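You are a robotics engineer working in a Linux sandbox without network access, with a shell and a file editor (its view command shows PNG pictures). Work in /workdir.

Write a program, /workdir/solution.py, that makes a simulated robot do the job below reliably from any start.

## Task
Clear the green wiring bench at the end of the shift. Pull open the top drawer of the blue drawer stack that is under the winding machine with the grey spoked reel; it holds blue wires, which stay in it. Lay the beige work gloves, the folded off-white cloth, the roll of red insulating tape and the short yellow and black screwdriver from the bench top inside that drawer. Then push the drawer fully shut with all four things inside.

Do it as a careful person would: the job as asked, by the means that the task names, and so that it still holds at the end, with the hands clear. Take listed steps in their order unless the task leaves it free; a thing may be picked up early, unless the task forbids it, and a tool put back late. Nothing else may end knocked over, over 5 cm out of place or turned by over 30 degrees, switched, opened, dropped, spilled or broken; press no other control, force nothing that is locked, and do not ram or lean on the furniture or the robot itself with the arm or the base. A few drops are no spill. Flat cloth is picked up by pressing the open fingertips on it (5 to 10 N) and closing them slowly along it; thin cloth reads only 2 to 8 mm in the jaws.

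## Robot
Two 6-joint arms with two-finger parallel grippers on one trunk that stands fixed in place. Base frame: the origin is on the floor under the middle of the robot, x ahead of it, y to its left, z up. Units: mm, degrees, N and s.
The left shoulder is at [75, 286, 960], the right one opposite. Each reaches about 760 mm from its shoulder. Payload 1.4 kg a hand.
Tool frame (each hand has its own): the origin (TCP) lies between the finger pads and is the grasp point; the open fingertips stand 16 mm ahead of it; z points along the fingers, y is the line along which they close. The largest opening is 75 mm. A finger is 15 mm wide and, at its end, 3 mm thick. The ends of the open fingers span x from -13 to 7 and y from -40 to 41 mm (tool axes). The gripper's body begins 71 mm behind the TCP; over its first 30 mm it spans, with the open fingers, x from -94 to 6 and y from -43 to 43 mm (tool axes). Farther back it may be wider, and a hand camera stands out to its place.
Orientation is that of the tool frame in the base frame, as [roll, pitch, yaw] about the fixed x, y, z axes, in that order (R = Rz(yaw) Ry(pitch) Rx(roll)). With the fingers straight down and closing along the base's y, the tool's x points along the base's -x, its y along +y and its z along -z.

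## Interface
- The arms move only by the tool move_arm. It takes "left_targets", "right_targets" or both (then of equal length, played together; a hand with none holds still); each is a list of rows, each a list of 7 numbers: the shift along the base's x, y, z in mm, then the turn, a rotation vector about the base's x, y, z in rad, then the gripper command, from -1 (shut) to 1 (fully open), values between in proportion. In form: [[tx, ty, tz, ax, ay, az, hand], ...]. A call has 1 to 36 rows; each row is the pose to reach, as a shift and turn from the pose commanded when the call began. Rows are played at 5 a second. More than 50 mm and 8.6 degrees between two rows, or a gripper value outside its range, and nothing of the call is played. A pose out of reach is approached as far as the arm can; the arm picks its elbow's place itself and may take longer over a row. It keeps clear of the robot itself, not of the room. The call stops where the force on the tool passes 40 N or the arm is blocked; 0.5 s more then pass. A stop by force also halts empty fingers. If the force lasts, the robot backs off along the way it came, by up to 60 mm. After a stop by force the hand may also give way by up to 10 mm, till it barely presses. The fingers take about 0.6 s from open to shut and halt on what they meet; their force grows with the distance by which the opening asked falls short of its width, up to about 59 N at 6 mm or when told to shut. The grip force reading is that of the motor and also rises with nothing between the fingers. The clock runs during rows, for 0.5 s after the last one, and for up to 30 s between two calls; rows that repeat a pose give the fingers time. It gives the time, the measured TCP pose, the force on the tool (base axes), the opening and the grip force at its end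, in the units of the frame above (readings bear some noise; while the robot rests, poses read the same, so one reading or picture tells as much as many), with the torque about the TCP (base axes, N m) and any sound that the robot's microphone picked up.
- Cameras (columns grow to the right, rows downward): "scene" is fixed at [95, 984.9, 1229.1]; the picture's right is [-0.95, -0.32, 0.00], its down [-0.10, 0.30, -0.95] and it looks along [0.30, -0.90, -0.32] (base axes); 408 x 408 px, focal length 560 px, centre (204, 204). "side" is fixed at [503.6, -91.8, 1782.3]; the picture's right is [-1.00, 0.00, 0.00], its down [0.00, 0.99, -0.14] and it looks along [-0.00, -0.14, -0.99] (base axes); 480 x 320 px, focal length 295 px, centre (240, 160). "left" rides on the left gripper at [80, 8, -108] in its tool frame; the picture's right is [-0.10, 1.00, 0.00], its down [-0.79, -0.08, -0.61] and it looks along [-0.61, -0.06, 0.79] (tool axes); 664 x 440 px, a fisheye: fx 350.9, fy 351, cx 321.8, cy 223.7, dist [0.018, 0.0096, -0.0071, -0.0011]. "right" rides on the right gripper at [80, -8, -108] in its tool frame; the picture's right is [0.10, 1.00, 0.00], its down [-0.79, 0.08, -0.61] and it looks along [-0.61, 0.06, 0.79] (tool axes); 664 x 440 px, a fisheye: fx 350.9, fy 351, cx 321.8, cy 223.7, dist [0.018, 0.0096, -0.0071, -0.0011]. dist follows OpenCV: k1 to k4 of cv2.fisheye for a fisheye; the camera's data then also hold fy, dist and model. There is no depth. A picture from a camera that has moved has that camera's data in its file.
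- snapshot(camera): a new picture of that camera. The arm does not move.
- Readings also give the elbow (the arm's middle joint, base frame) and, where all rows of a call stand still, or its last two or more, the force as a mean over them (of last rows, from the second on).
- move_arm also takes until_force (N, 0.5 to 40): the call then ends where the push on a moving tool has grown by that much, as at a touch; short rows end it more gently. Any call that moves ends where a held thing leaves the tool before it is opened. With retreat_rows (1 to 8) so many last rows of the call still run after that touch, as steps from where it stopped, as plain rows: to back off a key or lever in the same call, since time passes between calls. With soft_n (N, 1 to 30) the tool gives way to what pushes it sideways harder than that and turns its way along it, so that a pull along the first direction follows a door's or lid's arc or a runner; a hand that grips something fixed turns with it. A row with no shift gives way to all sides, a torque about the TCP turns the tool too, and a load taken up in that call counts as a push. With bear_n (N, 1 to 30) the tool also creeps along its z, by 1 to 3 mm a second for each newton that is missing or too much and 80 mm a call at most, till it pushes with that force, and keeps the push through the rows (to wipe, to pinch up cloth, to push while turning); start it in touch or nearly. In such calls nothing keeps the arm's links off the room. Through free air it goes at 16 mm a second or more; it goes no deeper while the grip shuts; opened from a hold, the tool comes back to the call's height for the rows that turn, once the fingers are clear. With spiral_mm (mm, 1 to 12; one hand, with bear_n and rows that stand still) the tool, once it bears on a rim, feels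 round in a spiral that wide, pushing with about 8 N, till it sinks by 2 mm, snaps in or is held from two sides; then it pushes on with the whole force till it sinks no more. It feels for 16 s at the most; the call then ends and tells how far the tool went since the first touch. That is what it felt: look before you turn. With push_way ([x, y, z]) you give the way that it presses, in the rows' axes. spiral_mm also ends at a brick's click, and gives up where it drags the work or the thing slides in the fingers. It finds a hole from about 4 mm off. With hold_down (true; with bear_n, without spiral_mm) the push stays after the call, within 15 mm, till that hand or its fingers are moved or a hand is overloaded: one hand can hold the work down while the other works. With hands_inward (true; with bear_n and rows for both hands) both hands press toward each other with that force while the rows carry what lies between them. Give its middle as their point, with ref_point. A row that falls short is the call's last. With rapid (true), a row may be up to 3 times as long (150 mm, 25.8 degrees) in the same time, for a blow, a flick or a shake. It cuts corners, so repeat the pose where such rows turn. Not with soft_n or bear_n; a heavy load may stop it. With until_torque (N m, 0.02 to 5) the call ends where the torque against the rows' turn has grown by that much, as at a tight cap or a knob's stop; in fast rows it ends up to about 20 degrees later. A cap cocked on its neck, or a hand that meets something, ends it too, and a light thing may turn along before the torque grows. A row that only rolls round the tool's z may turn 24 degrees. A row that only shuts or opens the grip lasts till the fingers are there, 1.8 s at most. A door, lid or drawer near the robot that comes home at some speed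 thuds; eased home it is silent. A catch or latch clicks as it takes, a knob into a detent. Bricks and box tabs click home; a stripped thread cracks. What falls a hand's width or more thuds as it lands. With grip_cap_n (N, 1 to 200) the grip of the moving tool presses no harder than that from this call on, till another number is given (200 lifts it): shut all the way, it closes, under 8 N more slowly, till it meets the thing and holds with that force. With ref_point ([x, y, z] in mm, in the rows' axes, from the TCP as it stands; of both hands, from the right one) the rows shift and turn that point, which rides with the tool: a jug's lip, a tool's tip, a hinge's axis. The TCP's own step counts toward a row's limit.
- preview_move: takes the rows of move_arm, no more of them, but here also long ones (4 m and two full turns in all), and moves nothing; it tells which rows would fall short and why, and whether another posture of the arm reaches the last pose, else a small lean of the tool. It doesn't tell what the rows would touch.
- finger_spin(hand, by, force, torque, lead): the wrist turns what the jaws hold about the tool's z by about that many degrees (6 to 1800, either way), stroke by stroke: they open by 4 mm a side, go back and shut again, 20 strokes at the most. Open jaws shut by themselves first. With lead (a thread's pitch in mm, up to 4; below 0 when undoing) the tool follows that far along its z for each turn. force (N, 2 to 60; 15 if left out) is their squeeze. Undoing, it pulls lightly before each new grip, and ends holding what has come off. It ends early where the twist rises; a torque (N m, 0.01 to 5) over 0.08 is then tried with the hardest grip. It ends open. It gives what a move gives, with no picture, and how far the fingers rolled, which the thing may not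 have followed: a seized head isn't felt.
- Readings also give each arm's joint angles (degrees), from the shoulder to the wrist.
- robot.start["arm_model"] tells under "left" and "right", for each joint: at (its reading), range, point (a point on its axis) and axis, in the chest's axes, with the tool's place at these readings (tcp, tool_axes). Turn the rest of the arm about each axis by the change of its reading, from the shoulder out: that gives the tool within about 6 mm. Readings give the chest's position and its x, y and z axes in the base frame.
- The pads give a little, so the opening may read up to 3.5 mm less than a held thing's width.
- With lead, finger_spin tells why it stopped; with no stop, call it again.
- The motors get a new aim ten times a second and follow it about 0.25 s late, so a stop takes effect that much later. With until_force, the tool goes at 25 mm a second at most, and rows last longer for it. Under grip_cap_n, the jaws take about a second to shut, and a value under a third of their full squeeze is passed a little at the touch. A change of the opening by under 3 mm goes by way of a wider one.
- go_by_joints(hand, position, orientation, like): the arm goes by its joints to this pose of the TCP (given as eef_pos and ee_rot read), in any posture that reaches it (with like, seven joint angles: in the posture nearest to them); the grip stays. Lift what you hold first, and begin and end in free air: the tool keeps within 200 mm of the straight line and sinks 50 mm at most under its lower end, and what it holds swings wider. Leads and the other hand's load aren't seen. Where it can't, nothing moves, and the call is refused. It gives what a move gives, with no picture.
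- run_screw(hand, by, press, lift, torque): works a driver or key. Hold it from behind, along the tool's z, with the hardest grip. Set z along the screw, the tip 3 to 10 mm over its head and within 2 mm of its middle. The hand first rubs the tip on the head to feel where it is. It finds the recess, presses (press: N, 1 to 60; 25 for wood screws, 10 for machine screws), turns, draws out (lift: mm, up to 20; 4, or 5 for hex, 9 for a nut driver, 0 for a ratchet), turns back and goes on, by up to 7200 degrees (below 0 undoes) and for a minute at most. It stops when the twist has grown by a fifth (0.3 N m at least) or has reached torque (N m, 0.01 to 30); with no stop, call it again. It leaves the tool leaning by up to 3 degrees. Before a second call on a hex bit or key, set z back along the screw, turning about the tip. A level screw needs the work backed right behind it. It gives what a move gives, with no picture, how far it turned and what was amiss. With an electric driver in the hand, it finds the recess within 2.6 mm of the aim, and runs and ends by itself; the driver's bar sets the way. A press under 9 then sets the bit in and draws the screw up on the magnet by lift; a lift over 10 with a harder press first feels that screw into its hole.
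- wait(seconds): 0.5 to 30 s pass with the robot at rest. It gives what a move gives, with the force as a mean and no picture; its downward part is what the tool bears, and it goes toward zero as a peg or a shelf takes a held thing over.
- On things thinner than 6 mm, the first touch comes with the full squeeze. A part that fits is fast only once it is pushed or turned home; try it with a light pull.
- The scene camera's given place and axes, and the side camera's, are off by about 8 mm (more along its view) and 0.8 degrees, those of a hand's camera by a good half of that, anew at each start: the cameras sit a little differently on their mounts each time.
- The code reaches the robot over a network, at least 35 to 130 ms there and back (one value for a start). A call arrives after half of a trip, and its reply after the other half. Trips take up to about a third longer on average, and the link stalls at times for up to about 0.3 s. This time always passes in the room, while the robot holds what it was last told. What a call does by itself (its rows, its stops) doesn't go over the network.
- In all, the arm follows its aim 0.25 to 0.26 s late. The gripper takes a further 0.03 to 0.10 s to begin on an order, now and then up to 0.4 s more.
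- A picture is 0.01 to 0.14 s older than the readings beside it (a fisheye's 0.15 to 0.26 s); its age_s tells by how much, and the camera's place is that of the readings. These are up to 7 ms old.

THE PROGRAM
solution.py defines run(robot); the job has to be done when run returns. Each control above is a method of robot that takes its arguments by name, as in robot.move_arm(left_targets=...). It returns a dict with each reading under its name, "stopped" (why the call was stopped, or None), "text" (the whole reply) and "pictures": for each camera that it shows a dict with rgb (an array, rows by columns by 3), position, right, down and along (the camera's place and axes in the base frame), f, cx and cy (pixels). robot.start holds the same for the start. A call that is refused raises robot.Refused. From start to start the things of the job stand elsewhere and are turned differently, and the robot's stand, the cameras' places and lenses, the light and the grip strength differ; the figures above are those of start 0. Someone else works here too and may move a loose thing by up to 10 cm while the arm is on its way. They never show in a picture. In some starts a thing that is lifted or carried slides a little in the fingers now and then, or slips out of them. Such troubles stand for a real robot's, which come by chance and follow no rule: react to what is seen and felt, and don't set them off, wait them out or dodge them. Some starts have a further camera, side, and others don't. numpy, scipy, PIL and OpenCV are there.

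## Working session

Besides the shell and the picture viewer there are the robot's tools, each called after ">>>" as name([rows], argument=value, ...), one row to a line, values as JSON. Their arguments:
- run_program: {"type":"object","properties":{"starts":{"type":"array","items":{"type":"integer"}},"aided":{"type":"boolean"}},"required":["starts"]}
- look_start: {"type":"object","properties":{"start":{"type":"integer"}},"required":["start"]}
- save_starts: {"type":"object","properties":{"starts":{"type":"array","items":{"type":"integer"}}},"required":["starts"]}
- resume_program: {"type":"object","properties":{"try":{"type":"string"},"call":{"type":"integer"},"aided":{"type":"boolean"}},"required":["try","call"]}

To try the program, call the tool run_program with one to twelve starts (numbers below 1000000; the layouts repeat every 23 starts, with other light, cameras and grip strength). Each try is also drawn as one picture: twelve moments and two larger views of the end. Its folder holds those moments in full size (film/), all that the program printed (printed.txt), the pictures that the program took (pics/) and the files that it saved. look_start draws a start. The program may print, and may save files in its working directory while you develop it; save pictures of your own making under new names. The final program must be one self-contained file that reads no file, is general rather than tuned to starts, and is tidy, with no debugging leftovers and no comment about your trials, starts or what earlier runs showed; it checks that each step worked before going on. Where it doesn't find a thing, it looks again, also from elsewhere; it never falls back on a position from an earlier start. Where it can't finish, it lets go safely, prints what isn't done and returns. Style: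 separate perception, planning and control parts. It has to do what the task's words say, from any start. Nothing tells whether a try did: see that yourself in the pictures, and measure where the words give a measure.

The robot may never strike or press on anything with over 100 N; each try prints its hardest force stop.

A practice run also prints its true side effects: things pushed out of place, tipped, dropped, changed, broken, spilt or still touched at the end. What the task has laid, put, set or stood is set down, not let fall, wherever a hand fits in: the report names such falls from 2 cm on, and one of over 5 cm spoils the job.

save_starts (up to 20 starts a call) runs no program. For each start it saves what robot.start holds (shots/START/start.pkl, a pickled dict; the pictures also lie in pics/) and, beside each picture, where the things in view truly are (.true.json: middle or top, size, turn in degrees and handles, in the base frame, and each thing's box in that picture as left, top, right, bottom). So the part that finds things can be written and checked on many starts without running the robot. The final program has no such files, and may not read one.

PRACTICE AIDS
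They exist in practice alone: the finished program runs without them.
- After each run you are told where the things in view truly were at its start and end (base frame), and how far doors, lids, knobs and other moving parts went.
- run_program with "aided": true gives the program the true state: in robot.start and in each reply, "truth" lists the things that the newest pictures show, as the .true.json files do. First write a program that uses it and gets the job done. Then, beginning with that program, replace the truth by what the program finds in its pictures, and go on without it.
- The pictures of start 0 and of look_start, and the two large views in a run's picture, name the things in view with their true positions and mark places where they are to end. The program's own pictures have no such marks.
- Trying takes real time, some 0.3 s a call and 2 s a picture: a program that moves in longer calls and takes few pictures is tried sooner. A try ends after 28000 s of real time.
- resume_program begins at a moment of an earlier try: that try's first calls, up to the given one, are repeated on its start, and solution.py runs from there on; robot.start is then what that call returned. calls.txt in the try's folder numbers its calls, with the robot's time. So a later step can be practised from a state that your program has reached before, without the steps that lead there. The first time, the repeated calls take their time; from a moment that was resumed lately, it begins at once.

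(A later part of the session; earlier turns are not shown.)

```bash
cd /workdir; cat src/d_control.py src/e_job.py src/x_dev.py e4.py
```

```text
# =============================================================================
# Control
# =============================================================================

class Hand:
    """One arm with its gripper. Poses are in the bench frame.

    aim is where the tool is told to be, pose where it is: as read, and mended
    by what its camera last found to be amiss with the readings.
    """
    MAX_ROWS = 36

    def __init__(self, robot, side, base):
        self.robot, self.side, self.base = robot, side, base
        self.arm = Arm(robot.start, side, base)
        self.width = FULL_OPENING
        self.load = NO_LOAD
        self.error = np.zeros(6)
        self.note(robot.start)
        self.aim = self.pose

    def note(self, reply):
        self.read = self.base @ read_tool(reply, self.side)
        self.opening = reply[f"{self.side}_opening"]

    @property
    def pose(self):
        return Pose(self.read.p + self.error[3:], turn(self.error[:3]) @ self.read.R)

    @property
    def posture(self):
        return self.arm.posture(self.read)

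    def mend(self, error):
        """Take the readings to be off by a turn and a shift."""
        self.error = error
        self.aim = self.pose

    def play(self, poses, widths=None, **options):
        """Run through poses, a row each. Returns whether it got through them."""
        widths = [self.width] * len(poses) if widths is None else widths
        for first in range(0, len(poses), self.MAX_ROWS):
            part = slice(first, first + self.MAX_ROWS)
            rows = [[*(pose.p - self.aim.p) @ self.base.R, *turn_vector(pose.R @ self.aim.R.T) @ self.base.R,
                     2 * width / FULL_OPENING - 1] for pose, width in zip(poses[part], widths[part])]
            reply = self.robot.move_arm(**{f"{self.side}_targets": np.round(rows, 5).tolist()}, **options)
            self.note(reply)
            self.aim, self.width = poses[part][-1], widths[part][-1]
            if reply["stopped"] or any("out of reach" in key for key in reply):
                self.aim = self.pose
                return False
        return True

    def along(self, goals, step=20.0, **options):
        """Go in straight lines through some poses."""
        poses = [self.aim]
        for goal in goals:
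            start = poses[-1]
            distance, angle = start.gap(goal)
            count = int(max(distance / step, angle / 0.09)) + 1
            poses += [start.toward(goal, (i + 1) / count) for i in range(count)]
        return self.play(poses[1:], **options)

    def shift(self, shift, step=20.0, **options):
        return self.along([self.aim.shifted(shift)], step, **options)

    def press(self, way, free, most, step=7.0):
        """Go along way until the tool is held back. Returns whether it was.

        Friction swamps light forces, so a touch is told from how far the tool trails
        its aim: the first stretch is free of touch and shows how far it does in free air.
        """
        self.shift(free * way, 8.0)
        trails = [(self.aim.p - self.pose.p) @ way]
        for _ in range(int(np.ceil((most - free) / step))):
            self.play([self.aim.shifted(step * way)])
            trails.append((self.aim.p - self.pose.p) @ way)
            if trails[-1] > min(trails[-3:]) + 5.5:
                print('    trails', np.array(trails), self.pose.p)
                return True
        print('    no touch', np.array(trails), self.pose.p)
        return False

    def follow(self, route, step=35.0):
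        """Go along a route of postures, easing in and out."""
        self.mend(np.zeros(6))
        f = self.arm.frames(np.vstack([between(a, b, 3.0) for a, b in zip(route, route[1:])]))
        turns = np.linalg.norm(turn_vector(f["R"][1:] @ np.swapaxes(f["R"][:-1], 1, 2)), axis=1)
        shifts = np.linalg.norm(np.diff(f["p"], axis=0), axis=1)
        rows = np.r_[0, np.cumsum(np.maximum(shifts / step, turns / 0.11))]
        speeds = np.ones(int(rows[-1]) + 2)
        speeds[[0, -1]] = 0.5
        marks = np.searchsorted(rows, np.cumsum(speeds) / speeds.sum() * rows[-1]).clip(0, len(rows) - 1)
        return self.play([Pose(f["p"][i], f["R"][i]) for i in marks])

    def settle(self, goal, tolerance=1.5, tries=2):
        """Take up what the soft joints leave between the aim and the pose."""
        for _ in range(tries):
            distance, angle = self.pose.gap(goal)
            if distance < tolerance and angle < 0.02:
                break
            self.aim = self.pose
            if not self.along([goal]):
                return False
        self.aim = goal
        return True

    def set_width(self, width, rows=2, **options):
        if width != self.width or options:
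            self.play([self.aim] * rows, [width] * rows, **options)

    def grip(self, force):
        """Shut the fingers with a force at the most. Returns the opening."""
        self.set_width(0, 5, grip_cap_n=force)
        return self.opening


def read_tool(reply, side):
    rotation = Rotation.from_euler("xyz", reply[f"{side}_ee_rot"], degrees=True)
    return Pose(np.array(reply[f"{side}_eef_pos"]), rotation.as_matrix())


# =============================================================================
# The job
# =============================================================================

class Job:
    def __init__(self, robot, base):
        self.robot, self.base = robot, base
        self.hands = [Hand(robot, side, base) for side in ("left", "right")]
        self.drawn = 0.0
        self.things = {}        # on the bench, as last seen
        self.laid = []          # boxes round what was laid in the drawer
        self.wires = []

    # ---- going about

    def other(self, hand):
        return self.hands[hand is self.hands[0]]

    @staticmethod
    def rest_posture(hand):
        return np.radians([75 if hand.side == "left" else -75, 105, 100, 80, 0, 0])

    def room(self, hand, without=None, alone=False):
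        other = self.other(hand)
        boxes = {name: thing.box for name, thing in self.things.items()}
        boxes["handle"] = (-92, 92, self.drawn - 35, self.drawn + 7, HANDLE - 9, HANDLE + 9)
        return Room(self.base, self.drawn, [box for name, box in boxes.items() if name != without],
                    other.arm.balls(self.rest_posture(other) if alone else other.posture))

    def choose(self, planner, without=None):
        """The hand with the best plan, and its key poses. The other hand goes to rest."""
        plans = [(hand, planner(self.room(hand, without, alone=True), hand.arm)) for hand in self.hands]
        plans = [(hand, plan) for hand, plan in plans if plan]
        if not plans:
            return None, None
        hand, plan = min(plans, key=lambda pair: pair[1].cost)
        print('   plan', hand.side, round(plan.cost, 2), np.degrees(hand.arm.posture(plan.poses[1 % len(plan.poses)])))
        self.rest(self.other(hand))
        return hand, plan.poses

    def rest(self, hand):
        if travel(hand.posture, self.rest_posture(hand)) > 40:
            self.go(hand, hand.arm.pose(self.rest_posture(hand)))

    def go(self, hand, *poses):
        """Go through free air by way of some poses."""
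        room, route = self.room(hand), [hand.posture]
        for pose in poses:
            leg = find_route(room, hand.arm, route[-1], hand.arm.posture(pose), hand.opening, hand.load)
            if leg is None:
                raise Failure(f"there is no free way for the {hand.side} arm")
            route += leg[1:]
        return hand.follow(route)

    # ---- the drawer

    def open_drawer(self):
        for pull in PULLS:
            hand, poses = self.choose(lambda room, arm: plan_drawer(room, arm, pull), "handle")
            if hand:
                break
        self.go(hand, poses[0])
        hand.set_width(handle_opening(hand.aim))
        self.look(hand)
        hand.along([poses[1]], 8)
        hand.settle(poses[1])
        hand.grip(30)
        before = hand.pose.p
        hand.along(poses[2:-1], 14)
        hand.settle(poses[-2], 4, 1)
        self.drawn = (hand.pose.p - before)[1]
        hand.set_width(handle_opening(hand.aim))
        hand.along([poses[-1]])
        self.look(hand)

    def shut_drawer(self):
        hand, poses = self.choose(lambda room, arm: plan_drawer(room, arm, self.drawn), "handle")
        self.go(hand, poses[-1])
        hand.set_width(handle_opening(hand.aim))
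        self.look(hand)
        hand.along([poses[-2]], 8)
        hand.settle(poses[-2])
        hand.grip(30)
        hand.along(poses[-3:1:-1] + [poses[1].shifted(40 * OUT)], 14)
        hand.press(-OUT, 20, 80)
        self.drawn = 0
        hand.set_width(handle_opening(hand.aim))
        hand.shift(-50 * hand.aim.R[:, 2])
        self.look(hand)
        self.rest(hand)

    # ---- the things

    def close_in(self, hand, name, on, heights):
        """Come down over the pose on, following the thing as it is seen."""
        planned = self.things[name]
        hold = planned.pose.inverse() @ on
        for height in heights:
            self.look(hand)
            on = self.things[name].pose @ hold
            hand.along([on.shifted(height * UP)])
            hand.settle(on.shifted(height * UP))
        return on

    def lay_gloves(self):
        gloves = self.things["gloves"]
        hand, poses = self.choose(lambda room, arm: plan_gloves(room, arm, self.hands[0].posture, gloves, gloves.middle[0] + 12), "gloves")
        before, on, lifted, along, out, hanging, down, back, clear = poses
        self.go(hand, before)
        hand.set_width(62)
        self.look(hand)
        hand.settle(before)
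        hand.press(unit(on.p - before.p), 28, 70)
        hand.settle(Pose(np.array([on.p[0], hand.pose.p[1] + 3, on.p[2]]), on.R))
        hand.grip(200)
        self.show('gloves')
        hand.along([hand.aim.shifted(25 * UP), lifted], 10)
        self.show('gloves'); self.look(hand); self.robot.snapshot(camera='scene')
        hand.along([along], 18)
        self.show('gloves')
        hand.along([out, hanging.shifted(20 * UP + 25 * OUT), hanging.shifted(20 * UP)], 15)
        self.show('gloves'); self.look(hand); self.robot.snapshot(camera='scene')
        hand.shift(-25 * UP, 6)
        self.show('gloves')
        start = hand.aim
        pivot = np.array([start.p[0], start.p[1] - 110, FLOOR + 35])
        parts = np.linspace(0, 1, 15)[1:]
        hand.play([start.toward(down, part).shifted(12 * np.sin(np.pi * part) * OUT) for part in parts],
                  list(30 + 36 * parts))
        self.show('gloves')
        hand.along([back], 5)
        hand.along([clear])
        self.show('gloves')
        self.look(hand)
        del self.things["gloves"]
        self.laid.append((-95, 175, -20, 120, FLOOR, FLOOR + 26))

    def drag(self, name, spots, penalties, height, reach):
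        thing = self.things[name]

        def planner(room, arm):
            shifts = np.stack([*grid(np.arange(-240, 241, 20), np.arange(-40, 241, 20)), np.zeros(25 * 15)], -1)
            ends = thing.outline + shifts[:, None]
            fine = (arm.distance(thing.middle + shifts) < reach) & (ends[..., 1].max(1) < EDGE - 15)
            sweep = thing.outline + shifts[:, None, None] * np.linspace(0.2, 1, 5)[:, None, None]
            for box in MACHINES + room.things:
                fine &= box_distance(sweep, box).min((1, 2)) > 4
            shifts = shifts[fine]
            shifts = shifts[np.argsort(np.linalg.norm(shifts, axis=1))[:6]]
            return plan_drag(room, arm, spots, penalties, height, shifts) if len(shifts) else None

        hand, poses = self.choose(planner, name)
        if not hand:
            raise Failure(f"the {name} is out of reach")
        view, over, on, end, up = poses
        hand.set_width(0)
        self.go(hand, view)
        shift = self.dragged = end.p - on.p
        self.close_in(hand, name, on, (32,))
        self.look(hand)
        hand.press(-UP, 20, 65)
        self.look(hand)
        hand.shift(shift, 8)
        self.look(hand); self.show(name)
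        hand.shift(60 * UP)
        self.look(hand); self.show(name)

    def lay_small(self, name):
        for _ in range(3):
            thing = self.things[name]
            across = np.cross(UP, thing.axis) if name == "screwdriver" else None
            hand, poses = self.choose(lambda room, arm: plan_grasp(room, arm, thing, across), name)
            if hand:
                break
            toward = unit((self.hands[1].arm.foot - thing.middle) * [1, 1, 0])
            self.drag(name, thing.middle + np.array([0, 8, 16, 24])[:, None] * toward, np.array([0, 1, 3, 5]), TOP + 12, 590)
        over, on = poses
        self.go(hand, over)
        hand.set_width(FULL_OPENING)
        on = self.close_in(hand, name, on, (35, 25))
        hand.along([on], 6)
        hand.settle(on)
        self.look(hand)
        hand.grip(25)
        grip = hand.pose
        self.show(name)
        hand.shift(60 * UP, 12)
        self.look(hand); self.show(name)
        del self.things[name]
        rest = grip.p[2] - TOP + FLOOR
        plan = plan_set_down(self.room(hand), hand.arm, grip, rest, 40, self.wires + self.laid)
        over, on = plan.poses
        print('   set down', plan.cost, on.p, np.degrees(hand.arm.posture(on)))
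        self.carry(hand, over, np.array([[0, 0, -5, 32.0]]))
        hand.press(-UP, over.p[2] - on.p[2] - 45, over.p[2] - on.p[2] + 30)
        self.show(name)
        hand.set_width(min(hand.opening + 16, FULL_OPENING), 3)
        hand.shift(40 * UP, 8)
        hand.along([over])
        self.show(name)
        self.look(hand)
        self.laid.append((on.p[0] - 35, on.p[0] + 35, on.p[1] - 35, on.p[1] + 35, FLOOR, FLOOR + 30))

    def carry(self, hand, goal, load):
        """Take what is held to a pose over the drawer, keeping over the bench or the drawer."""
        hand.load = load
        corner = np.array([np.clip(hand.pose.p[0], -170, 170), EDGE - 30, TOP + 40 - min(load[:, 2] - load[:, 3])])
        plan = plan_passage(self.room(hand), hand.arm, hand.posture, hand.arm.posture(goal), corner, hand.opening, load)
        self.go(hand, *(plan.poses if plan else []), goal)
        hand.load = NO_LOAD
        hand.settle(goal, 4, 1)

    def lay_cloth(self):
        for _ in range(3):
            cloth = self.things["cloth"]
            hand, poses = self.choose(lambda room, arm: plan_pinch(room, arm, cloth), "cloth")
            if hand:
                break
            toward = unit((self.hands[1].arm.foot - cloth.middle) * [1, 1, 0])
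            self.drag("cloth", cloth.middle + np.array([25, 35, 45, 53])[:, None] * toward, np.array([0, 0.3, 1, 2]), TOP + 6, 620)
        over, on = poses
        self.go(hand, over)
        hand.set_width(FULL_OPENING)
        on = self.close_in(hand, "cloth", on, (35,))
        self.look(hand)
        hand.press(-UP, 22, 70)
        hand.shift(-6 * UP, 5)
        hand.play([hand.aim] * 12, list(np.linspace(FULL_OPENING, 0, 12)), grip_cap_n=200)
        grip = hand.pose
        self.show("cloth")
        hand.along([hand.aim.shifted(40 * UP), hand.aim.shifted(110 * UP + 10 * OUT), hand.aim.shifted(160 * UP + 50 * OUT)], 12)
        self.show("cloth"); self.look(hand)
        del self.things["cloth"]
        plan = plan_spread(self.room(hand), hand.arm, grip, FLOOR + 26, self.wires)
        high, touching, half, down = plan.poses
        print('   spread', plan.cost, touching.p, down.p, np.degrees(hand.arm.posture(down)))
        self.carry(hand, high, np.array([[0, 0, -30, 45.0], [0, 0, -80, 45]]))
        self.show("cloth"); self.look(hand)
        hand.along([touching], 15)
        self.show("cloth"); self.look(hand)
        hand.along([half, down], 10)
        self.show("cloth")
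        hand.set_width(40, 4)
        self.show("cloth"); self.look(hand)
        forward = unit((down.p - touching.p) * [1, 1, 0])
        hand.along([hand.aim.shifted(40 * UP + 10 * forward), half.shifted(130 * UP)], 15)
        self.show("cloth"); self.look(hand)


import pickle, time
np.set_printoptions(precision=1, suppress=True, linewidth=220)
REC=[]
def T(truth,name):
    for t in truth or []:
        if name in t['name'] and 'centre' in t: return t
def true_base(truth):
    D=T(truth,'drawer'); a=unit(D['axis']); h=np.array(D['handles'][0])-a*D['now']; h[2]=0
    return Pose(h,np.array([[a[1],-a[0],0],a,UP]).T).inverse()
class Spy:
    """logs calls and records pictures"""
    def __init__(s,robot):
        s.r=robot; s.start=robot.start; s.Refused=robot.Refused; s.last=robot.start; s.base=None; s.n=0; s.quiet=False; s.tag=''
        s.truth={}; s.keep(robot.start)
    def keep(s,r):
        for t in r.get('truth') or []:
            if 'centre' in t: s.truth[t['name']]=t
    def move_arm(s,**k):
        r=s.r.move_arm(**k); s.last=r; s.n+=1; s.keep(r)
        side='left' if 'left_targets' in k else 'right'
        rows=k[side+'_targets']; opt={a:b for a,b in k.items() if 'targets' not in a}
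        p=s.base@read_tool(r,side) if s.base else read_tool(r,side)
        F=np.array(r.get(side+'_mean force',r[side+'_ft_force']))
        ex=[a+':'+str(b)[:60] for a,b in r.items() if not a.startswith(('left_','right_','chest')) and a not in ('text','truth','pictures','clock','stopped','stops so far') and "allow" not in a and "stopped" not in a]
        if (not s.quiet and len(rows)>1) or r['stopped'] or ex:
            print(f"  #{s.n} {r['clock']:.0f}s {side[0]} n{len(rows)} d={s.base.R@rows[-1][:3] if s.base else 0} p={p.p} F={s.base.R@F if s.base else F} o={r[side+'_opening']} g={r[side+'_grasp_force']:.0f}",*opt.values(),(r["stopped"] or "").replace("(left hand): ","").replace("(right hand): ","").replace("the force on the tool ","F ")[11:48],*ex)
        return r
    def snapshot(s,camera):
        r=s.r.snapshot(camera=camera); s.n+=1; s.keep(r)
        REC.append(dict(n=s.n,tag=s.tag,cam=camera,pic=r['pictures'][camera],truth=r.get('truth'),read={k:v for k,v in s.last.items() if k not in('pictures','truth','text')}))
        return r
    def __getattr__(s,k): return getattr(s.r,k)
def true_thing(spy,name):
    B=spy.base; t=T(spy.truth.values(),name)
    if not t: return None
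    c=B.out(t['centre'])
    if name=='cloth':
        o=B.out(t['corners']); o[:,2]=c[2]; return Thing(c,unit(o[1]-o[0]),o)
    ax=B.R@heading(np.radians(t['yaw'])); sx,sy=np.array(t['size'][:2])/2; ay=np.cross(UP,ax)
    if name=='tape': ax,ay=ALONG,OUT
    o=np.array([c+i*sx*ax+j*sy*ay for i,j in ((1,1),(1,-1),(-1,-1),(-1,1))])
    if name=='screwdriver':
        h=B.out(t['handles'][0]); return Thing(h+unit(c-h)*4,unit((c-h)*[1,1,0]),o)
    return Thing(c,ax,o)
def show(spy,name):
    t=T(spy.truth.values(),name); B=spy.base
    if name=='cloth': print('     cloth',B.out(t['centre']),t['top_z'],t['lies_open'],B.out(t['corners']).round().astype(int).tolist())
    else: print('     ',name,B.out(t['centre']),t['yaw'],t['tilt'],t['foot_top_z'])
def save(): pickle.dump(REC,open('rec.pkl','wb'))
class Aided(Job):
    def look(self,hand):
        self.robot.snapshot(camera=hand.side)
        for n in self.things: self.things[n]=true_thing(self.robot,n)
    def show(self,n): show(self.robot,n)
def run(robot):
    spy=Spy(robot); spy.base=true_base(robot.start['truth'])
    job=Aided(spy,spy.base)
    job.things={n:true_thing(spy,n) for n in ('gloves','cloth','tape','screwdriver')}
    try:
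        for name,step in [('open',job.open_drawer),('gloves',job.lay_gloves),('cloth',job.lay_cloth),('tape',lambda:job.lay_small('tape')),('screwdriver',lambda:job.lay_small('screwdriver')),('shut',job.shut_drawer)]:
            print('==',name,job.drawn); spy.tag=name
            if name=='gloves': job.wires=[(-142,142,job.drawn-212,job.drawn-106,FLOOR,611)]
            step()
    finally: save()
```

```bash
cd /workdir; cat fake.py; cat sub.py pr.sh tab.py mont.py; ls runs; cat t17.py; ls runs/011_start0 runs/011_start0/film
```

```text
"""kinematic stand-in for the robot, to try the planning offline"""
import sys,pickle,copy
exec(open('solution.py').read())
from tab import truth
class Fake:
    class Refused(Exception): pass
    def __init__(s,n):
        s.start=pickle.load(open(f'shots/{n}/start.pkl','rb')); s.start['truth']=list(truth(n).values())
        s.r={k:v for k,v in s.start.items() if k.startswith(('left_','right_','clock'))}; s.r['stopped']=None
    def move_arm(s,**k):
        side='left' if 'left_targets' in k else 'right'; rows=np.array(k[side+'_targets'])
        assert len(rows)<=36 and np.linalg.norm(np.diff(np.vstack([np.zeros(7),rows])[:,:3],axis=0),axis=1).max()<=50
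        Rs=Rotation.from_rotvec(np.vstack([np.zeros(7),rows])[:,3:6]); assert (Rs[1:]*Rs[:-1].inv()).magnitude().max()<0.15
        P=read_tool(s.r,side); row=rows[-1].copy()
        if 'until_force' in k: row[:3]-=unit(row[:3])*min(18,np.linalg.norm(row[:3])*.4)
        s.r=dict(s.r); s.r[side+'_eef_pos']=P.p+row[:3]; s.r[side+'_ee_rot']=Rotation.from_matrix(turn(row[3:6])@P.R).as_euler('xyz',degrees=True)
        s.r[side+'_opening']=(row[6]+1)*37.5; s.r['clock']+=len(rows)*.2+.5
        return s.r
    def snapshot(s,camera): return dict(pictures={camera:None})
if __name__=='__main__':
    import io,contextlib,traceback
    def save(): pass
    _drag=Job.drag
    def drag(self,name,*a):
        _drag(self,name,*a); t=T(self.robot.truth.values(),name); d=self.dragged@self.base.R
        t['centre']=list(np.array(t['centre'])+d)
        if 'corners' in t: t['corners']=np.array(t['corners'])+d
        self.look(self.hands[0]); print('   dragged',name,self.dragged)
    Job.drag=drag
    def show(a,b): pass
    for n in eval(sys.argv[1]):
        f=io.StringIO(); t0=time.time()
        with contextlib.redirect_stdout(f):
            try: run(Fake(n))
            except Exception as e: print('   ERR',repr(e),traceback.format_exc().splitlines()[-4:-1])
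        print(n,'%.0fs'%(time.time()-t0)); print('\n'.join(l for l in f.getvalue().splitlines() if not l.startswith(('  #','=='))))
def sub(f,a,b,n=0):
    f='/workdir/src/'+f+'.py'; s=open(f).read(); assert a in s,(f,a); open(f,'w').write(s.replace(a,b) if not n else s.replace(a,b,n))
def cut(f,a,b,new):
    f='/workdir/src/'+f+'.py'; s=open(f).read(); i=s.index(a); j=s.index(b,i+1) if b else len(s); open(f,'w').write(s[:i]+new+s[j:])
d=$(ls -d runs/$1* | tail -1); cut -c1-${3:-135} $d/printed.txt | sed -n "${2:-1,\$}p"
import pickle,json,glob,os,numpy as np
def truth(s):
    T={}
    for f in glob.glob(f'shots/{s}/pics/*.true.json'):
        for t in json.load(open(f))['things']: T[t['name']]=t
    return T
if __name__=='__main__':
  for s in sorted(int(x) for x in os.listdir('shots')):
    T=truth(s); d=pickle.load(open(f'shots/{s}/start.pkl','rb'))
    D=T['blue wire drawer']; a=np.array(D['axis'][:2]); a/=np.linalg.norm(a); h=np.array(D['handles'][0]); u=np.array([a[1],-a[0]])
    ang=np.degrees(np.arctan2(a[1],a[0]))
    def L(p): p=np.array(p[:2])-h[:2]; return '(%4d,%4d)'%(p@u,p@a)
    o=f"{s:2d} h={h} ang={ang:5.1f} "
    for n in ['work gloves','wiping cloth','insulating tape','stubby screwdriver']:
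        t=T.get(n)
        if t: o+=f"{n.split()[1][:4]} {[int(x) for x in t['centre']]} {L(t['centre'])} y{t.get('yaw',0):.0f} "
        else: o+=n+' NONE '
    print(o, list(d['pictures']).__len__(), [n for n in T if n not in ['work gloves','wiping cloth','insulating tape','stubby screwdriver','blue wire drawer']].__len__())
import sys,cv2,numpy as np
def mont(ims,cols,out,labels=None,scale=1):
    ims=[cv2.imread(i) if isinstance(i,str) else i for i in ims]
    ims=[cv2.resize(i,None,fx=scale,fy=scale,interpolation=cv2.INTER_AREA if scale<1 else cv2.INTER_CUBIC) if scale!=1 else i.copy() for i in ims]
    h=max(i.shape[0] for i in ims); w=max(i.shape[1] for i in ims)
    rows=(len(ims)+cols-1)//cols
    M=np.zeros((rows*h,cols*w,3),np.uint8)
    for k,i in enumerate(ims):
        if i.ndim==2: i=cv2.cvtColor(i,cv2.COLOR_GRAY2BGR)
        if labels: cv2.putText(i,str(labels[k]),(4,16),0,0.55,(0,255,255),2)
        M[k//cols*h:k//cols*h+i.shape[0],k%cols*w:k%cols*w+i.shape[1]]=i
    cv2.imwrite(out,M)
003_start0
004_start0
005_start0
006_start3
007_start3
008_start0
009_start0
010_start0
011_start0
from dv import *
X,Y=np.meshgrid(np.arange(-170,150,.5),np.arange(110,-110,-.5)); ims=[]
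def ortho(p,z):
    px=p.project(np.stack([X-257.4,Y-73.5,z+0*X],-1)).astype(np.float32)
    im=cv2.remap(p.rgb[...,::-1],px[...,0],px[...,1],cv2.INTER_CUBIC).astype(np.float32); im[~np.isfinite(sample(p.maps['dark'],px))]=np.nan
    return im
A=[];Bg=[]
for s in range(0,40,2):
    g=Rig(s); p=g.pic('right'); align([p],borders_of(bench_bodies(0)),bench_solids(0)); A.append(ortho(p,815)); 
    if s in(4,8,10): Bg.append(np.nan_to_num(p.look_up('beige',np.stack([X-257.4,Y-73.5,815+0*X],-1))))
    if s==4: print(p.pose.p)
for im in [np.nanmedian(A,0)]+[np.repeat(b[...,None]*255,3,2) for b in Bg]:
    im=np.nan_to_num(im).clip(0,255).astype(np.uint8)
    for x in range(-160,150,20): cv2.line(im,((x+170)*2,430),((x+170)*2,440),(0,255,255)); cv2.putText(im,str(x),((x+170)*2-12,425),0,.35,(0,255,255))
    for y in range(-100,110,20): cv2.line(im,(0,(110-y)*2),(10,(110-y)*2),(0,255,255)); cv2.putText(im,str(y),(12,(110-y)*2+4),0,.35,(0,255,255))
    ims.append(im)
mont(ims,2,'v/a.png',None,1.3)
runs/011_start0:
calls.txt
film
film.png
pics
printed.txt
rec.pkl
solution.py

runs/011_start0/film:
00_0s.png
01_21s.png
02_39s.png
03_56s.png
04_71s.png
05_96s.png
06_112s.png
07_132s.png
08_158s.png
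09_191s.png
10_215s.png
11_241s.png
```

View /workdir/start0/pics/000_scene.png

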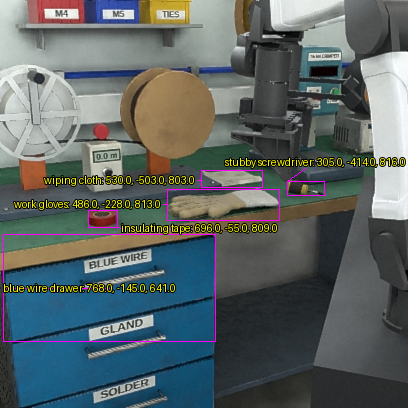

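View /workdir/runs/011_start0/film.png

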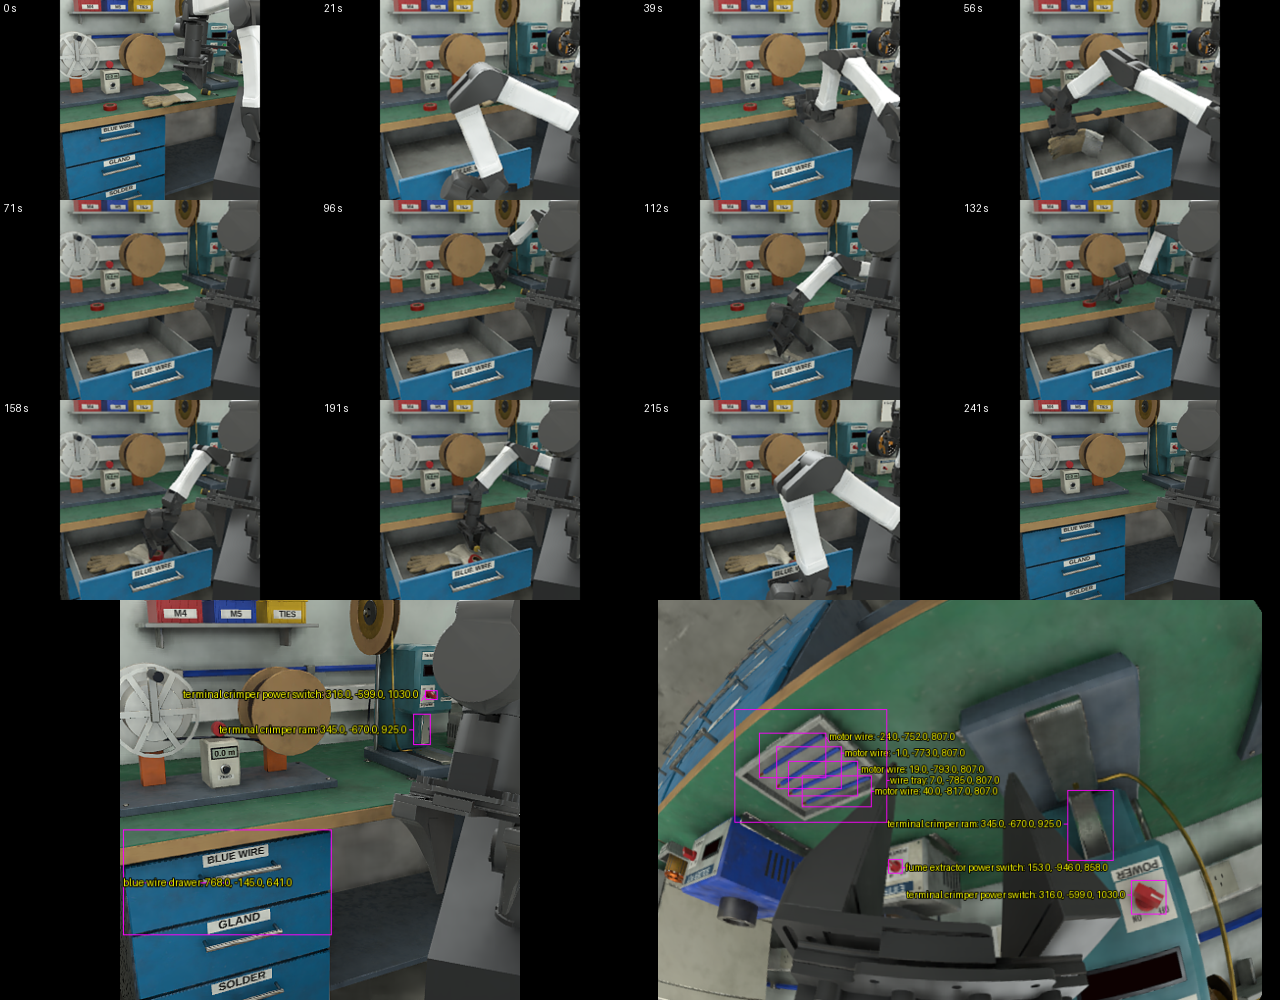

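```bash
cd /workdir; sh pr.sh 011 1,200 150; python tab.py | head -23
```

```text
== open 0.0
   plan left 0.4 [-14.6   5.4  52.3 -19.6 -27.6 -76.6]
  #1 4s r n15 d=[-362.2 -124.6    4.5] p=[-720.   -15.9  994.9] F=[-2.4 -3.1  2.8] o=75.0 g=0 
  #2 8s l n16 d=[ 240.9 -239.4 -268.2] p=[ 36.6  47.8 729. ] F=[-1.9  2.6  5.7] o=75.0 g=0 
  #3 9s l n2 d=[0. 0. 0.] p=[ 36.3  47.9 728.5] F=[-2.1  2.9  3.8] o=56.0 g=0 
  #5 11s l n7 d=[ -0.  -50.2 -22.4] p=[ 36.5  -0.1 706. ] F=[-4.3  4.6  4.7] o=56.0 g=0 
  #7 15s l n5 d=[0. 0. 0.] p=[ 34.6   0.4 694.7] F=[-1.2  3.2  2.8] o=11.8 g=25 30 
  #8 21s l n28 d=[  0. 380.   0.] p=[ 34.4 373.4 696.8] F=[-0.2 -5.9  0.7] o=11.6 g=28 
  #10 24s l n2 d=[0. 0. 0.] p=[ 34.5 379.2 696.9] F=[-0.4 -0.5 -0.3] o=56.0 g=0 
  #11 25s l n3 d=[-0.  36.5 16.3] p=[ 31.1 423.1 706.8] F=[-0.6 -0.6 -1.9] o=56.0 g=0 
== gloves 379.71634149717613
   plan left 1.94 [-43.5  26.6  87.9 -50.2 -11.5 -89.7]
  #13 34s l n27 d=[-268.7 -381.6  114.7] p=[-235.1   39.4  830.4] F=[ 0.3 -1.   1.6] o=56.0 g=0 
  #14 35s l n2 d=[0. 0. 0.] p=[-234.8   39.9  829.6] F=[ 0.7 -1.4  0.1] o=62.0 g=0 
  #17 37s l n4 d=[ -4.9 -27.1  -5.3] p=[-240.7   17.3  817.7] F=[-0.   4.1  2.4] o=62.0 g=0 
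    trails [ 3.3  2.4  2.7  2.3  2.8  7.5 13.9] [-245.2  -13.3  811.8]
  #26 44s l n5 d=[0. 0. 0.] p=[-247.1  -10.9  808. ] F=[ 4.4 12.6  3.1] o=31.0 g=60 200 
      gloves [-257.4  -72.1  814. ] 45.0 1 [799.0, 828.0]
  #27 48s l n12 d=[  0.    0.3 110.3] p=[-248.2  -15.1  892.5] F=[ 0.6 -3.3 -3.5] o=26.6 g=59 
      gloves [-256.   -65.1  854. ] 47.0 52 [797.0, 912.0]
  #30 52s l n17 d=[297.4  -0.    0. ] p=[ 45.9 -15.6 906. ] F=[-6.2  6.9  0.6] o=26.4 g=60 
      gloves [ 33.2 -43.1 864. ] 47.0 67 [802.0, 926.0]
  #31 56s l n20 d=[  -0.    60.  -153.3] p=[ 47.6  48.6 758.2] F=[-7.4 11.5  1.5] o=26.4 g=59 
      gloves [ 43.1  34.6 692. ] 47.0 66 [605.0, 780.0]
  #34 58s l n5 d=[  0.   0. -25.] p=[ 48.3  47.2 736.8] F=[-8.7 11.4  3.2] o=26.4 g=59 
      gloves [ 46.7  39.6 681. ] 47.0 66 [603.0, 758.0]
  #35 62s l n14 d=[ -0.  30. -92.] p=[ 47.9  70.1 651.2] F=[-0.6  0.4  1.1] o=65.6 g=0 
      gloves [ 47.4  41.7 632. ] 42.0 7 [596.0, 669.0]
  #36 64s l n6 d=[ 1.7 26.3  7.5] p=[ 46.2 102.9 642.7] F=[ 2.5 -4.8 -3.7] o=65.6 g=0 
  #37 66s l n8 d=[  8.7  31.7 147.7] p=[ 57.1 128.8 793.8] F=[ 5.5 -7.8 -4.1] o=65.6 g=0 
      gloves [ 46.7  43.8 618. ] 42.0 0 [605.0, 631.0]
== cloth 379.71634149717613
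   plan right 1.18 [-23.5  50.8  74.7  52.5  18.8 -65.3]
  #39 71s l n23 d=[-49.2 583.7 199.7] p=[  12.9  713.5 1001.6] F=[ 1.3  0.7 -1.5] o=65.6 g=0 
  #40 81s r n34 d=[ 292.6 -227.   -94.5] p=[-429.1 -240.3  901.9] F=[-0.8  4.5  0. ] o=75.0 g=0 
  #42 82s r n3 d=[  0.   0. -45.] p=[-427.5 -244.7  861.1] F=[ 0.1 -0.5  1.7] o=75.0 g=0 
  #45 84s r n3 d=[  0.   0. -22.] p=[-426.8 -243.1  833.6] F=[ 0.2 -0.5  1.4] o=75.0 g=0 
    trails [ 0.2 -0.6  0.1  3.7 10.6] [-426.8 -243.5  816. ]
  #50 88s r n2 d=[ 0.  0. -6.] p=[-426.8 -243.5  815.6] F=[-0.3 -1.4 10.3] o=75.0 g=0 
  #51 96s r n12 d=[0. 0. 0.] p=[-421.4 -253.4  813.5] F=[-1.1  2.1  6.8] o=6.8 g=8 200 
     cloth [-417.9 -297.7  804. ] 821.0 0.24 [[-460, -231, 814], [-491, -351, 801], [-362, -368, 801], [-352, -239, 801]]
  #52 100s r n16 d=[ -0.  50. 160.] p=[-426.7 -194.9  949.3] F=[ 1.6 -4.8  0.5] o=3.6 g=59 
     cloth [-420.  -200.8  893. ] 955.0 0.07 [[-488, -187, 825], [-488, -201, 852], [-363, -232, 843], [-368, -165, 937]]
   spread 1.9017716078908846 [-139.8   46.2  746. ] [-50.2  98.  656. ] [ 40.7   6.4  29.   49.4 -24.4  51.8]
  #54 105s r n16 d=[336.7 269.9 -64.3] p=[-90.4  77.7 894.7] F=[ 6.  -1.1  1.8] o=3.6 g=59 
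     cloth [-85.6  65.8 825. ] 886.0 0.07 [[-105, 122, 873], [-125, 117, 778], [-86, -3, 780], [-29, 39, 867]]
  #57 109s r n11 d=[ -49.8  -28.8 -139. ] p=[-139.4   48.6  744.8] F=[-3.5  1.1  2.6] o=3.6 g=59 
     cloth [-132.2   37.5  687. ] 748.0 0.07 [[-152, 98, 614], [-169, 88, 649], [-135, -32, 643], [-76, 11, 729]]
  #59 112s r n15 d=[ 89.6  51.7 -90. ] p=[-47.7  97.4 656.8] F=[-2.2 -0.4  2.5] o=3.6 g=59 
     cloth [-80.6  67.9 631. ] 658.0 0.22 [[-62, 140, 647], [-160, 102, 606], [-111, -18, 615], [-1, 38, 639]]
  #60 114s r n4 d=[0. 0. 0.] p=[-48.6  97.9 654.8] F=[ 1.3 -0.3  0.7] o=39.6 g=0 
     cloth [-80.6  67.9 628. ] 649.0 0.24 [[-49, 146, 627], [-161, 101, 606], [-110, -18, 614], [-1, 35, 632]]
  #62 117s r n13 d=[-29.9 -17.2 174. ] p=[-79.   82.7 817.1] F=[ 5.9 -0.1 -1.4] o=39.6 g=0 
     cloth [-82.7  68.6 628. ] 648.0 0.24 [[-53, 148, 628], [-163, 100, 606], [-110, -18, 613], [-2, 36, 632]]
== tape 379.71634149717613
   plan right 6.92 [19.7 16.5 29.8 17.  -7.6 79.4]
  #64 118s r n2 d=[0. 0. 0.] p=[-79.3  82.9 816.7] F=[ 8.  -0.1 -0.8] o=0.0 g=45 
  #65 121s r n12 d=[ 102.7 -175.8   72.4] p=[ 22.1 -92.  890.6] F=[ 4.7 -2.8 -0.1] o=0.0 g=46 
  #67 123s r n3 d=[ 32.3 -21.9 -35.5] p=[  56.2 -115.2  869.2] F=[-6.3  3.   1.4] o=0.0 g=46 
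  #70 124s r n3 d=[  0.   0. -20.] p=[  55.6 -114.8  836.1] F=[ 6.3 -2.2  1.2] o=0.0 g=45 
    trails [ 2.5 -0.2 -0.9  3.2  9.7] [  58.3 -116.2  815.3]
  #76 132s r n21 d=[-160.   20.    0.] p=[-95.2 -98.4 812.8] F=[ 4.7 -2.1 -0.6] o=0.0 g=45 
      tape [ -82.7 -108.2  809. ] 109.0 0 [800.0, 819.0]
  #78 134s r n4 d=[ 0.  0. 60.] p=[-106.   -93.4  850.1] F=[ 2.9 -0.5 -3.1] o=0.0 g=45 
      tape [ -86.3 -106.1  809. ] 110.0 0 [800.0, 819.0]
   plan right 1.24 [16.8 33.2 47.5 40.7 -1.   1.5]
  #80 137s r n14 d=[13.1 -8.8 60. ] p=[ -95.  -106.3  918.7] F=[-7.2  2.8 -1.4] o=0.0 g=45 
  #81 139s r n2 d=[0. 0. 0.] p=[ -95.  -106.   918.7] F=[ 0.5 -0.6  0.6] o=74.8 g=0 
  #83 140s r n3 d=[  0.   0. -55.] p=[ -93.  -106.1  872.1] F=[ 0.8 -1.6  1.1] o=74.8 g=0 
  #89 144s r n5 d=[  0.   0. -25.] p=[ -92.3 -102.   818.8] F=[0.8 0.1 1.9] o=74.8 g=0 
  #91 147s r n5 d=[0. 0. 0.] p=[ -92.8 -101.8  815.3] F=[ 0.5 -0.5  1.1] o=60.8 g=22 25 
      tape [ -86.3 -106.1  810. ] 110.0 0 [800.0, 819.0]
  #92 149s r n6 d=[ 0.  0. 60.] p=[-97.9 -99.8 854.3] F=[-0.6  1.1 -2.2] o=60.8 g=22 
      tape [ -91.9 -103.2  847. ] 110.0 2 [836.0, 858.0]
   set down 4.023270266942504 [-105.   140.   620.3] [ 47.3  10.9  48.7  43.5 -33.7  74.5]
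  #94 152s r n11 d=[ -7.1 239.8  15.7] p=[-102.3  139.4  887. ] F=[-8.5 -1.4 -1.5] o=60.8 g=23 
  #96 158s r n26 d=[   0.     0.  -204.7] p=[-105.6  140.9  666.4] F=[-5.5  0.4  1.6] o=60.8 g=22 
    trails [1.1 0.8 6.3 8.4] [-100.4  141.8  652.7]
      tape [-99.  135.8 639. ] 63.0 4 [627.0, 651.0]
  #100 162s r n3 d=[0. 0. 0.] p=[-100.7  142.   647.8] F=[-3.9  0.1  2.6] o=75.0 g=0 
  #101 164s r n6 d=[ 0.  0. 40.] p=[-104.7  140.9  674.6] F=[ 5.4  1.1 -3.6] o=75.0 g=0 
  #102 166s r n10 d=[  0.    0.  185.7] p=[-105.9  138.9  858.7] F=[11.2  0.9 -1.1] o=75.0 g=0 
      tape [-100.4  140.   628. ] 67.0 29 [601.0, 655.0]
== screwdriver 379.71634149717613
   plan right 0.33 [-22.6  75.5 112.3  43.8   3.5 -20.1]
  #104 170s r n16 d=[-399.2 -228.9   51.3] p=[-501.8  -90.2  918.2] F=[ 2.4 -2.1  1.1] o=75.0 g=0 
  #106 171s r n3 d=[  0.   0. -55.] p=[-501.6  -90.9  868.1] F=[ 0.7 -0.4  3.5] o=75.0 g=0 
  #111 175s r n5 d=[  0.   0. -25.] p=[-505.4  -91.1  820.7] F=[ 0.8 -0.   1.6] o=75.0 g=0 
  #113 179s r n5 d=[0. 0. 0.] p=[-505.7  -90.2  819.3] F=[0.1 0.2 1.9] o=35.2 g=23 25 
      screwdriver [-518.3  -77.1  816. ] 172.0 0 [800.0, 833.0]
  #114 180s r n6 d=[ 0.  0. 60.] p=[-507.3  -86.2  871.2] F=[-0.1  0.3 -3.7] o=35.2 g=23 
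      screwdriver [-520.4  -72.1  868. ] 172.0 1 [851.0, 886.0]
   set down 7.205584375640013 [-120.    80.   624.3] [32.3  8.3 38.9 54.8 -9.  64. ]
  #116 184s r n16 d=[387.3 166.2  -1.2] p=[-120.6   76.8  876.6] F=[-2.3  0.9 -1. ] o=35.2 g=23 
  #118 191s r n26 d=[   0.     0.  -200.7] p=[-122.3   80.7  669.9] F=[-11.8   2.5   2.7] o=35.2 g=23 
    trails [ 0.6  0.7  1.5  1.6  1.9  1.4  6.7 10. ] [-119.9   81.1  630.3]
      screwdriver [-122.3  103.9  629. ] 141.0 9 [605.0, 653.0]
  #126 198s r n3 d=[0. 0. 0.] p=[-121.5   81.5  627.5] F=[-8.1  1.6  4.6] o=50.8 g=0 
  #127 199s r n6 d=[ 0.  0. 40.] p=[-121.3   80.8  652. ] F=[ 7.5 -1.1 -4.1] o=51.0 g=0 
  #128 202s r n11 d=[  0.    0.  209.7] p=[-121.8   79.4  859.2] F=[ 7.6 -1.1 -0.1] o=51.0 g=0 
      screwdriver [-120.2  110.3  629. ] 145.0 13 [603.0, 656.0]
== shut 379.71634149717613
   plan left 0.39 [-14.6   5.4  52.3 -19.6 -27.6 -76.6]
  #130 211s r n26 d=[-598.8  -95.3  134.3] p=[-716.3  -15.1 1005.6] F=[-0.6  1.5  2.4] o=51.0 g=0 
  #131 214s l n16 d=[  22.1 -297.3 -286.3] p=[ 35.8 417.3 714.9] F=[ 1.3 -0.4 -1.3] o=65.6 g=0 
  #132 216s l n2 d=[0. 0. 0.] p=[ 33.4 417.3 714.8] F=[-0.2  0.6  2.2] o=55.6 g=0 
  #134 217s l n6 d=[  0.  -36.5 -16.3] p=[ 31.3 380.6 701.5] F=[-0.4  1.5  2.8] o=55.6 g=0 
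  #136 221s l n5 d=[0. 0. 0.] p=[ 35.2 379.  697.3] F=[-0.3  0.8  1.7] o=11.6 g=29 30 
  #137 227s l n25 d=[   0.  -339.7    0. ] p=[ 35.8  45.4 694.3] F=[-2.9 10.3  6.2] o=11.6 g=30 
  #138 228s l n3 d=[  0. -20.   0.] p=[ 35.8  25.3 694.5] F=[-3.  10.1  5.6] o=11.6 g=29 
  #142 231s l n1 d=[ 0. -7.  0.] p=[ 36.2   1.  694.6] F=[-5.2 16.5  8. ] o=11.6 g=30  heard:thud
    trails [ 5.3  6.   6.1  6.7  9.  15.1] [ 36.1   0.1 694.4]
  #144 233s l n2 d=[0. 0. 0.] p=[ 31.  -11.9 696.9] F=[-4.6 10.7  5.4] o=56.0 g=0 
  #145 234s l n3 d=[-0.  45.7 20.3] p=[ 33.   31.3 708.5] F=[ 3.3 -5.  -5.1] o=56.0 g=0 
  #147 241s l n29 d=[-25.2 681.1 285. ] p=[  13.1  710.9 1001.4] F=[2.7 1.4 0.8] o=56.0 g=0 
 0 h=[616.   6. 699.] ang=135.0 glov [486, -228, 813] (-257, -73) y45 clot [530, -503, 803] (-420,-299) y0 tape [696, -55, 809] (  13, -99) y153 scre [305, -414, 816] (-516, -77) y176  4 1
 1 h=[616. -64. 699.] ang=135.0 glov [486, -298, 813] (-257, -73) y45 clot [530, -573, 803] (-420,-299) y0 tape [750, -129, 809] (  48,-140) y-122 scre [366, -508, 816] (-490,-137) y-68  4 1
 2 h=[531. 190. 699.] ang=180.0 glov [604, -67, 813] (-257, -73) y90 clot [830, -230, 803] (-420,-299) y0 tape [610, 212, 809] (  22, -79) y-60 scre [628, -319, 816] (-509, -97) y124  4 0
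 3 h=[ 510. -100.  699.] ang=135.0 glov [380, -334, 813] (-257, -73) y45 clot [424, -609, 803] (-420,-299) y0 tape [624, -151, 809] (  44,-116) y13 scre [284, -525, 816] (-460,-140) y2  4 2
 4 h=[581. -29. 699.] ang=135.0 glov [450, -263, 813] (-258, -72) y45 clot [495, -538, 803] (-420,-299) y0 tape [622, -122, 809] ( -36, -94) y-18 scre [286, -466, 816] (-517,-100) y171  4 1
 5 h=[581. -29. 699.] ang=135.0 glov [450, -263, 813] (-258, -72) y45 clot [495, -538, 803] (-420,-299) y0 tape [701, -139, 809] (   7,-162) y28 scre [258, -449, 816] (-525, -68) y-147  4 3
 6 h=[651. -29. 699.] ang=135.0 glov [521, -263, 813] (-257, -73) y45 clot [566, -538, 803] (-420,-299) y0 tape [790, -52, 809] (  82,-114) y-33 scre [343, -442, 816] (-509, -74) y-135  4 1
 7 h=[581. -29. 699.] ang=135.0 glov [450, -263, 813] (-258, -72) y45 clot [495, -538, 803] (-420,-299) y0 tape [655, -76, 809] (  19, -85) y-163 scre [224, -477, 816] (-569, -64) y138  4 2
 8 h=[ 510. -170.  699.] ang=135.0 glov [380, -404, 813] (-257, -73) y45 clot [424, -679, 803] (-420,-299) y0 tape [616, -257, 809] (  13,-136) y-109 scre [198, -567, 816] (-501, -60) y22  4 2
 9 h=[651. -29. 699.] ang=135.0 glov [521, -263, 813] (-257, -73) y45 clot [566, -538, 803] (-420,-299) y0 tape [751, -69, 809] (  42, -98) y11 scre [349, -424, 816] (-492, -65) y-178  4 0
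10 h=[581. -29. 699.] ang=135.0 glov [450, -263, 813] (-258, -72) y45 clot [495, -538, 803] (-420,-299) y0 tape [667, -180, 809] ( -45,-167) y-129 scre [295, -413, 816] (-473, -69) y88  4 1
11 h=[651. -29. 699.] ang=135.0 glov [521, -263, 813] (-257, -73) y45 clot [566, -538, 803] (-420,-299) y0 tape [737, -51, 809] (  45, -76) y-92 scre [458, -471, 816] (-449,-176) y-48  4 0
12 h=[651.  42. 699.] ang=135.0 glov [521, -192, 813] (-257, -73) y45 clot [566, -467, 803] (-420,-299) y0 tape [716, -43, 809] ( -14,-106) y-60 scre [337, -386, 816] (-524, -80) y168  4 3
13 h=[581. -29. 699.] ang=135.0 glov [450, -263, 813] (-258, -72) y45 clot [495, -538, 803] (-420,-299) y0 tape [648, -111, 809] ( -10,-105) y105 scre [353, -480, 816] (-480,-157) y98  4 2
14 h=[581. -29. 699.] ang=135.0 glov [450, -263, 813] (-258, -72) y45 clot [495, -538, 803] (-420,-299) y0 tape [679, -103, 809] (  16,-121) y-18 scre [267, -464, 816] (-529, -85) y94  4 1
15 h=[531. 190. 699.] ang=180.0 glov [604, -67, 813] (-257, -73) y90 clot [830, -230, 803] (-420,-299) y0 tape [642, 267, 809] (  77,-111) y-34 scre [655, -292, 816] (-482,-124) y-128  4 0
16 h=[581. -29. 699.] ang=135.0 glov [450, -263, 813] (-258, -72) y45 clot [495, -538, 803] (-420,-299) y0 tape [655, -151, 809] ( -33,-138) y76 scre [283, -423, 816] (-489, -67) y-170  4 4
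17 h=[581. -29. 699.] ang=135.0 glov [450, -263, 813] (-258, -72) y45 clot [495, -538, 803] (-420,-299) y0 tape [686, -157, 809] ( -16,-164) y14 scre [264, -431, 816] (-508, -60) y124  4 4
18 h=[531. 190. 699.] ang=180.0 glov [604, -67, 813] (-257, -73) y90 clot [830, -230, 803] (-420,-299) y0 tape [626, 182, 809] (  -8, -95) y-154 scre [587, -339, 816] (-529, -56) y180  4 0
19 h=[616.   6. 699.] ang=135.0 glov [486, -228, 813] (-257, -73) y45 clot [530, -503, 803] (-420,-299) y0 tape [697, 12, 809] (  61, -53) y-28 scre [311, -424, 816] (-519, -88) y71  4 3
20 h=[ 581. -170.  699.] ang=135.0 glov [450, -404, 813] (-258, -72) y45 clot [495, -679, 803] (-420,-299) y0 tape [730, -245, 809] (  52,-158) y-21 scre [260, -604, 816] (-533, -79) y-140  4 0
21 h=[581. -29. 699.] ang=135.0 glov [450, -263, 813] (-258, -72) y45 clot [495, -538, 803] (-420,-299) y0 tape [704, -119, 809] (  23,-150) y-39 scre [303, -424, 816] (-475, -82) y-102  4 2
22 h=[581. -29. 699.] ang=135.0 glov [450, -263, 813] (-258, -72) y45 clot [495, -538, 803] (-420,-299) y0 tape [614, -108, 809] ( -32, -79) y-109 scre [271, -453, 816] (-519, -80) y-80  4 3
```

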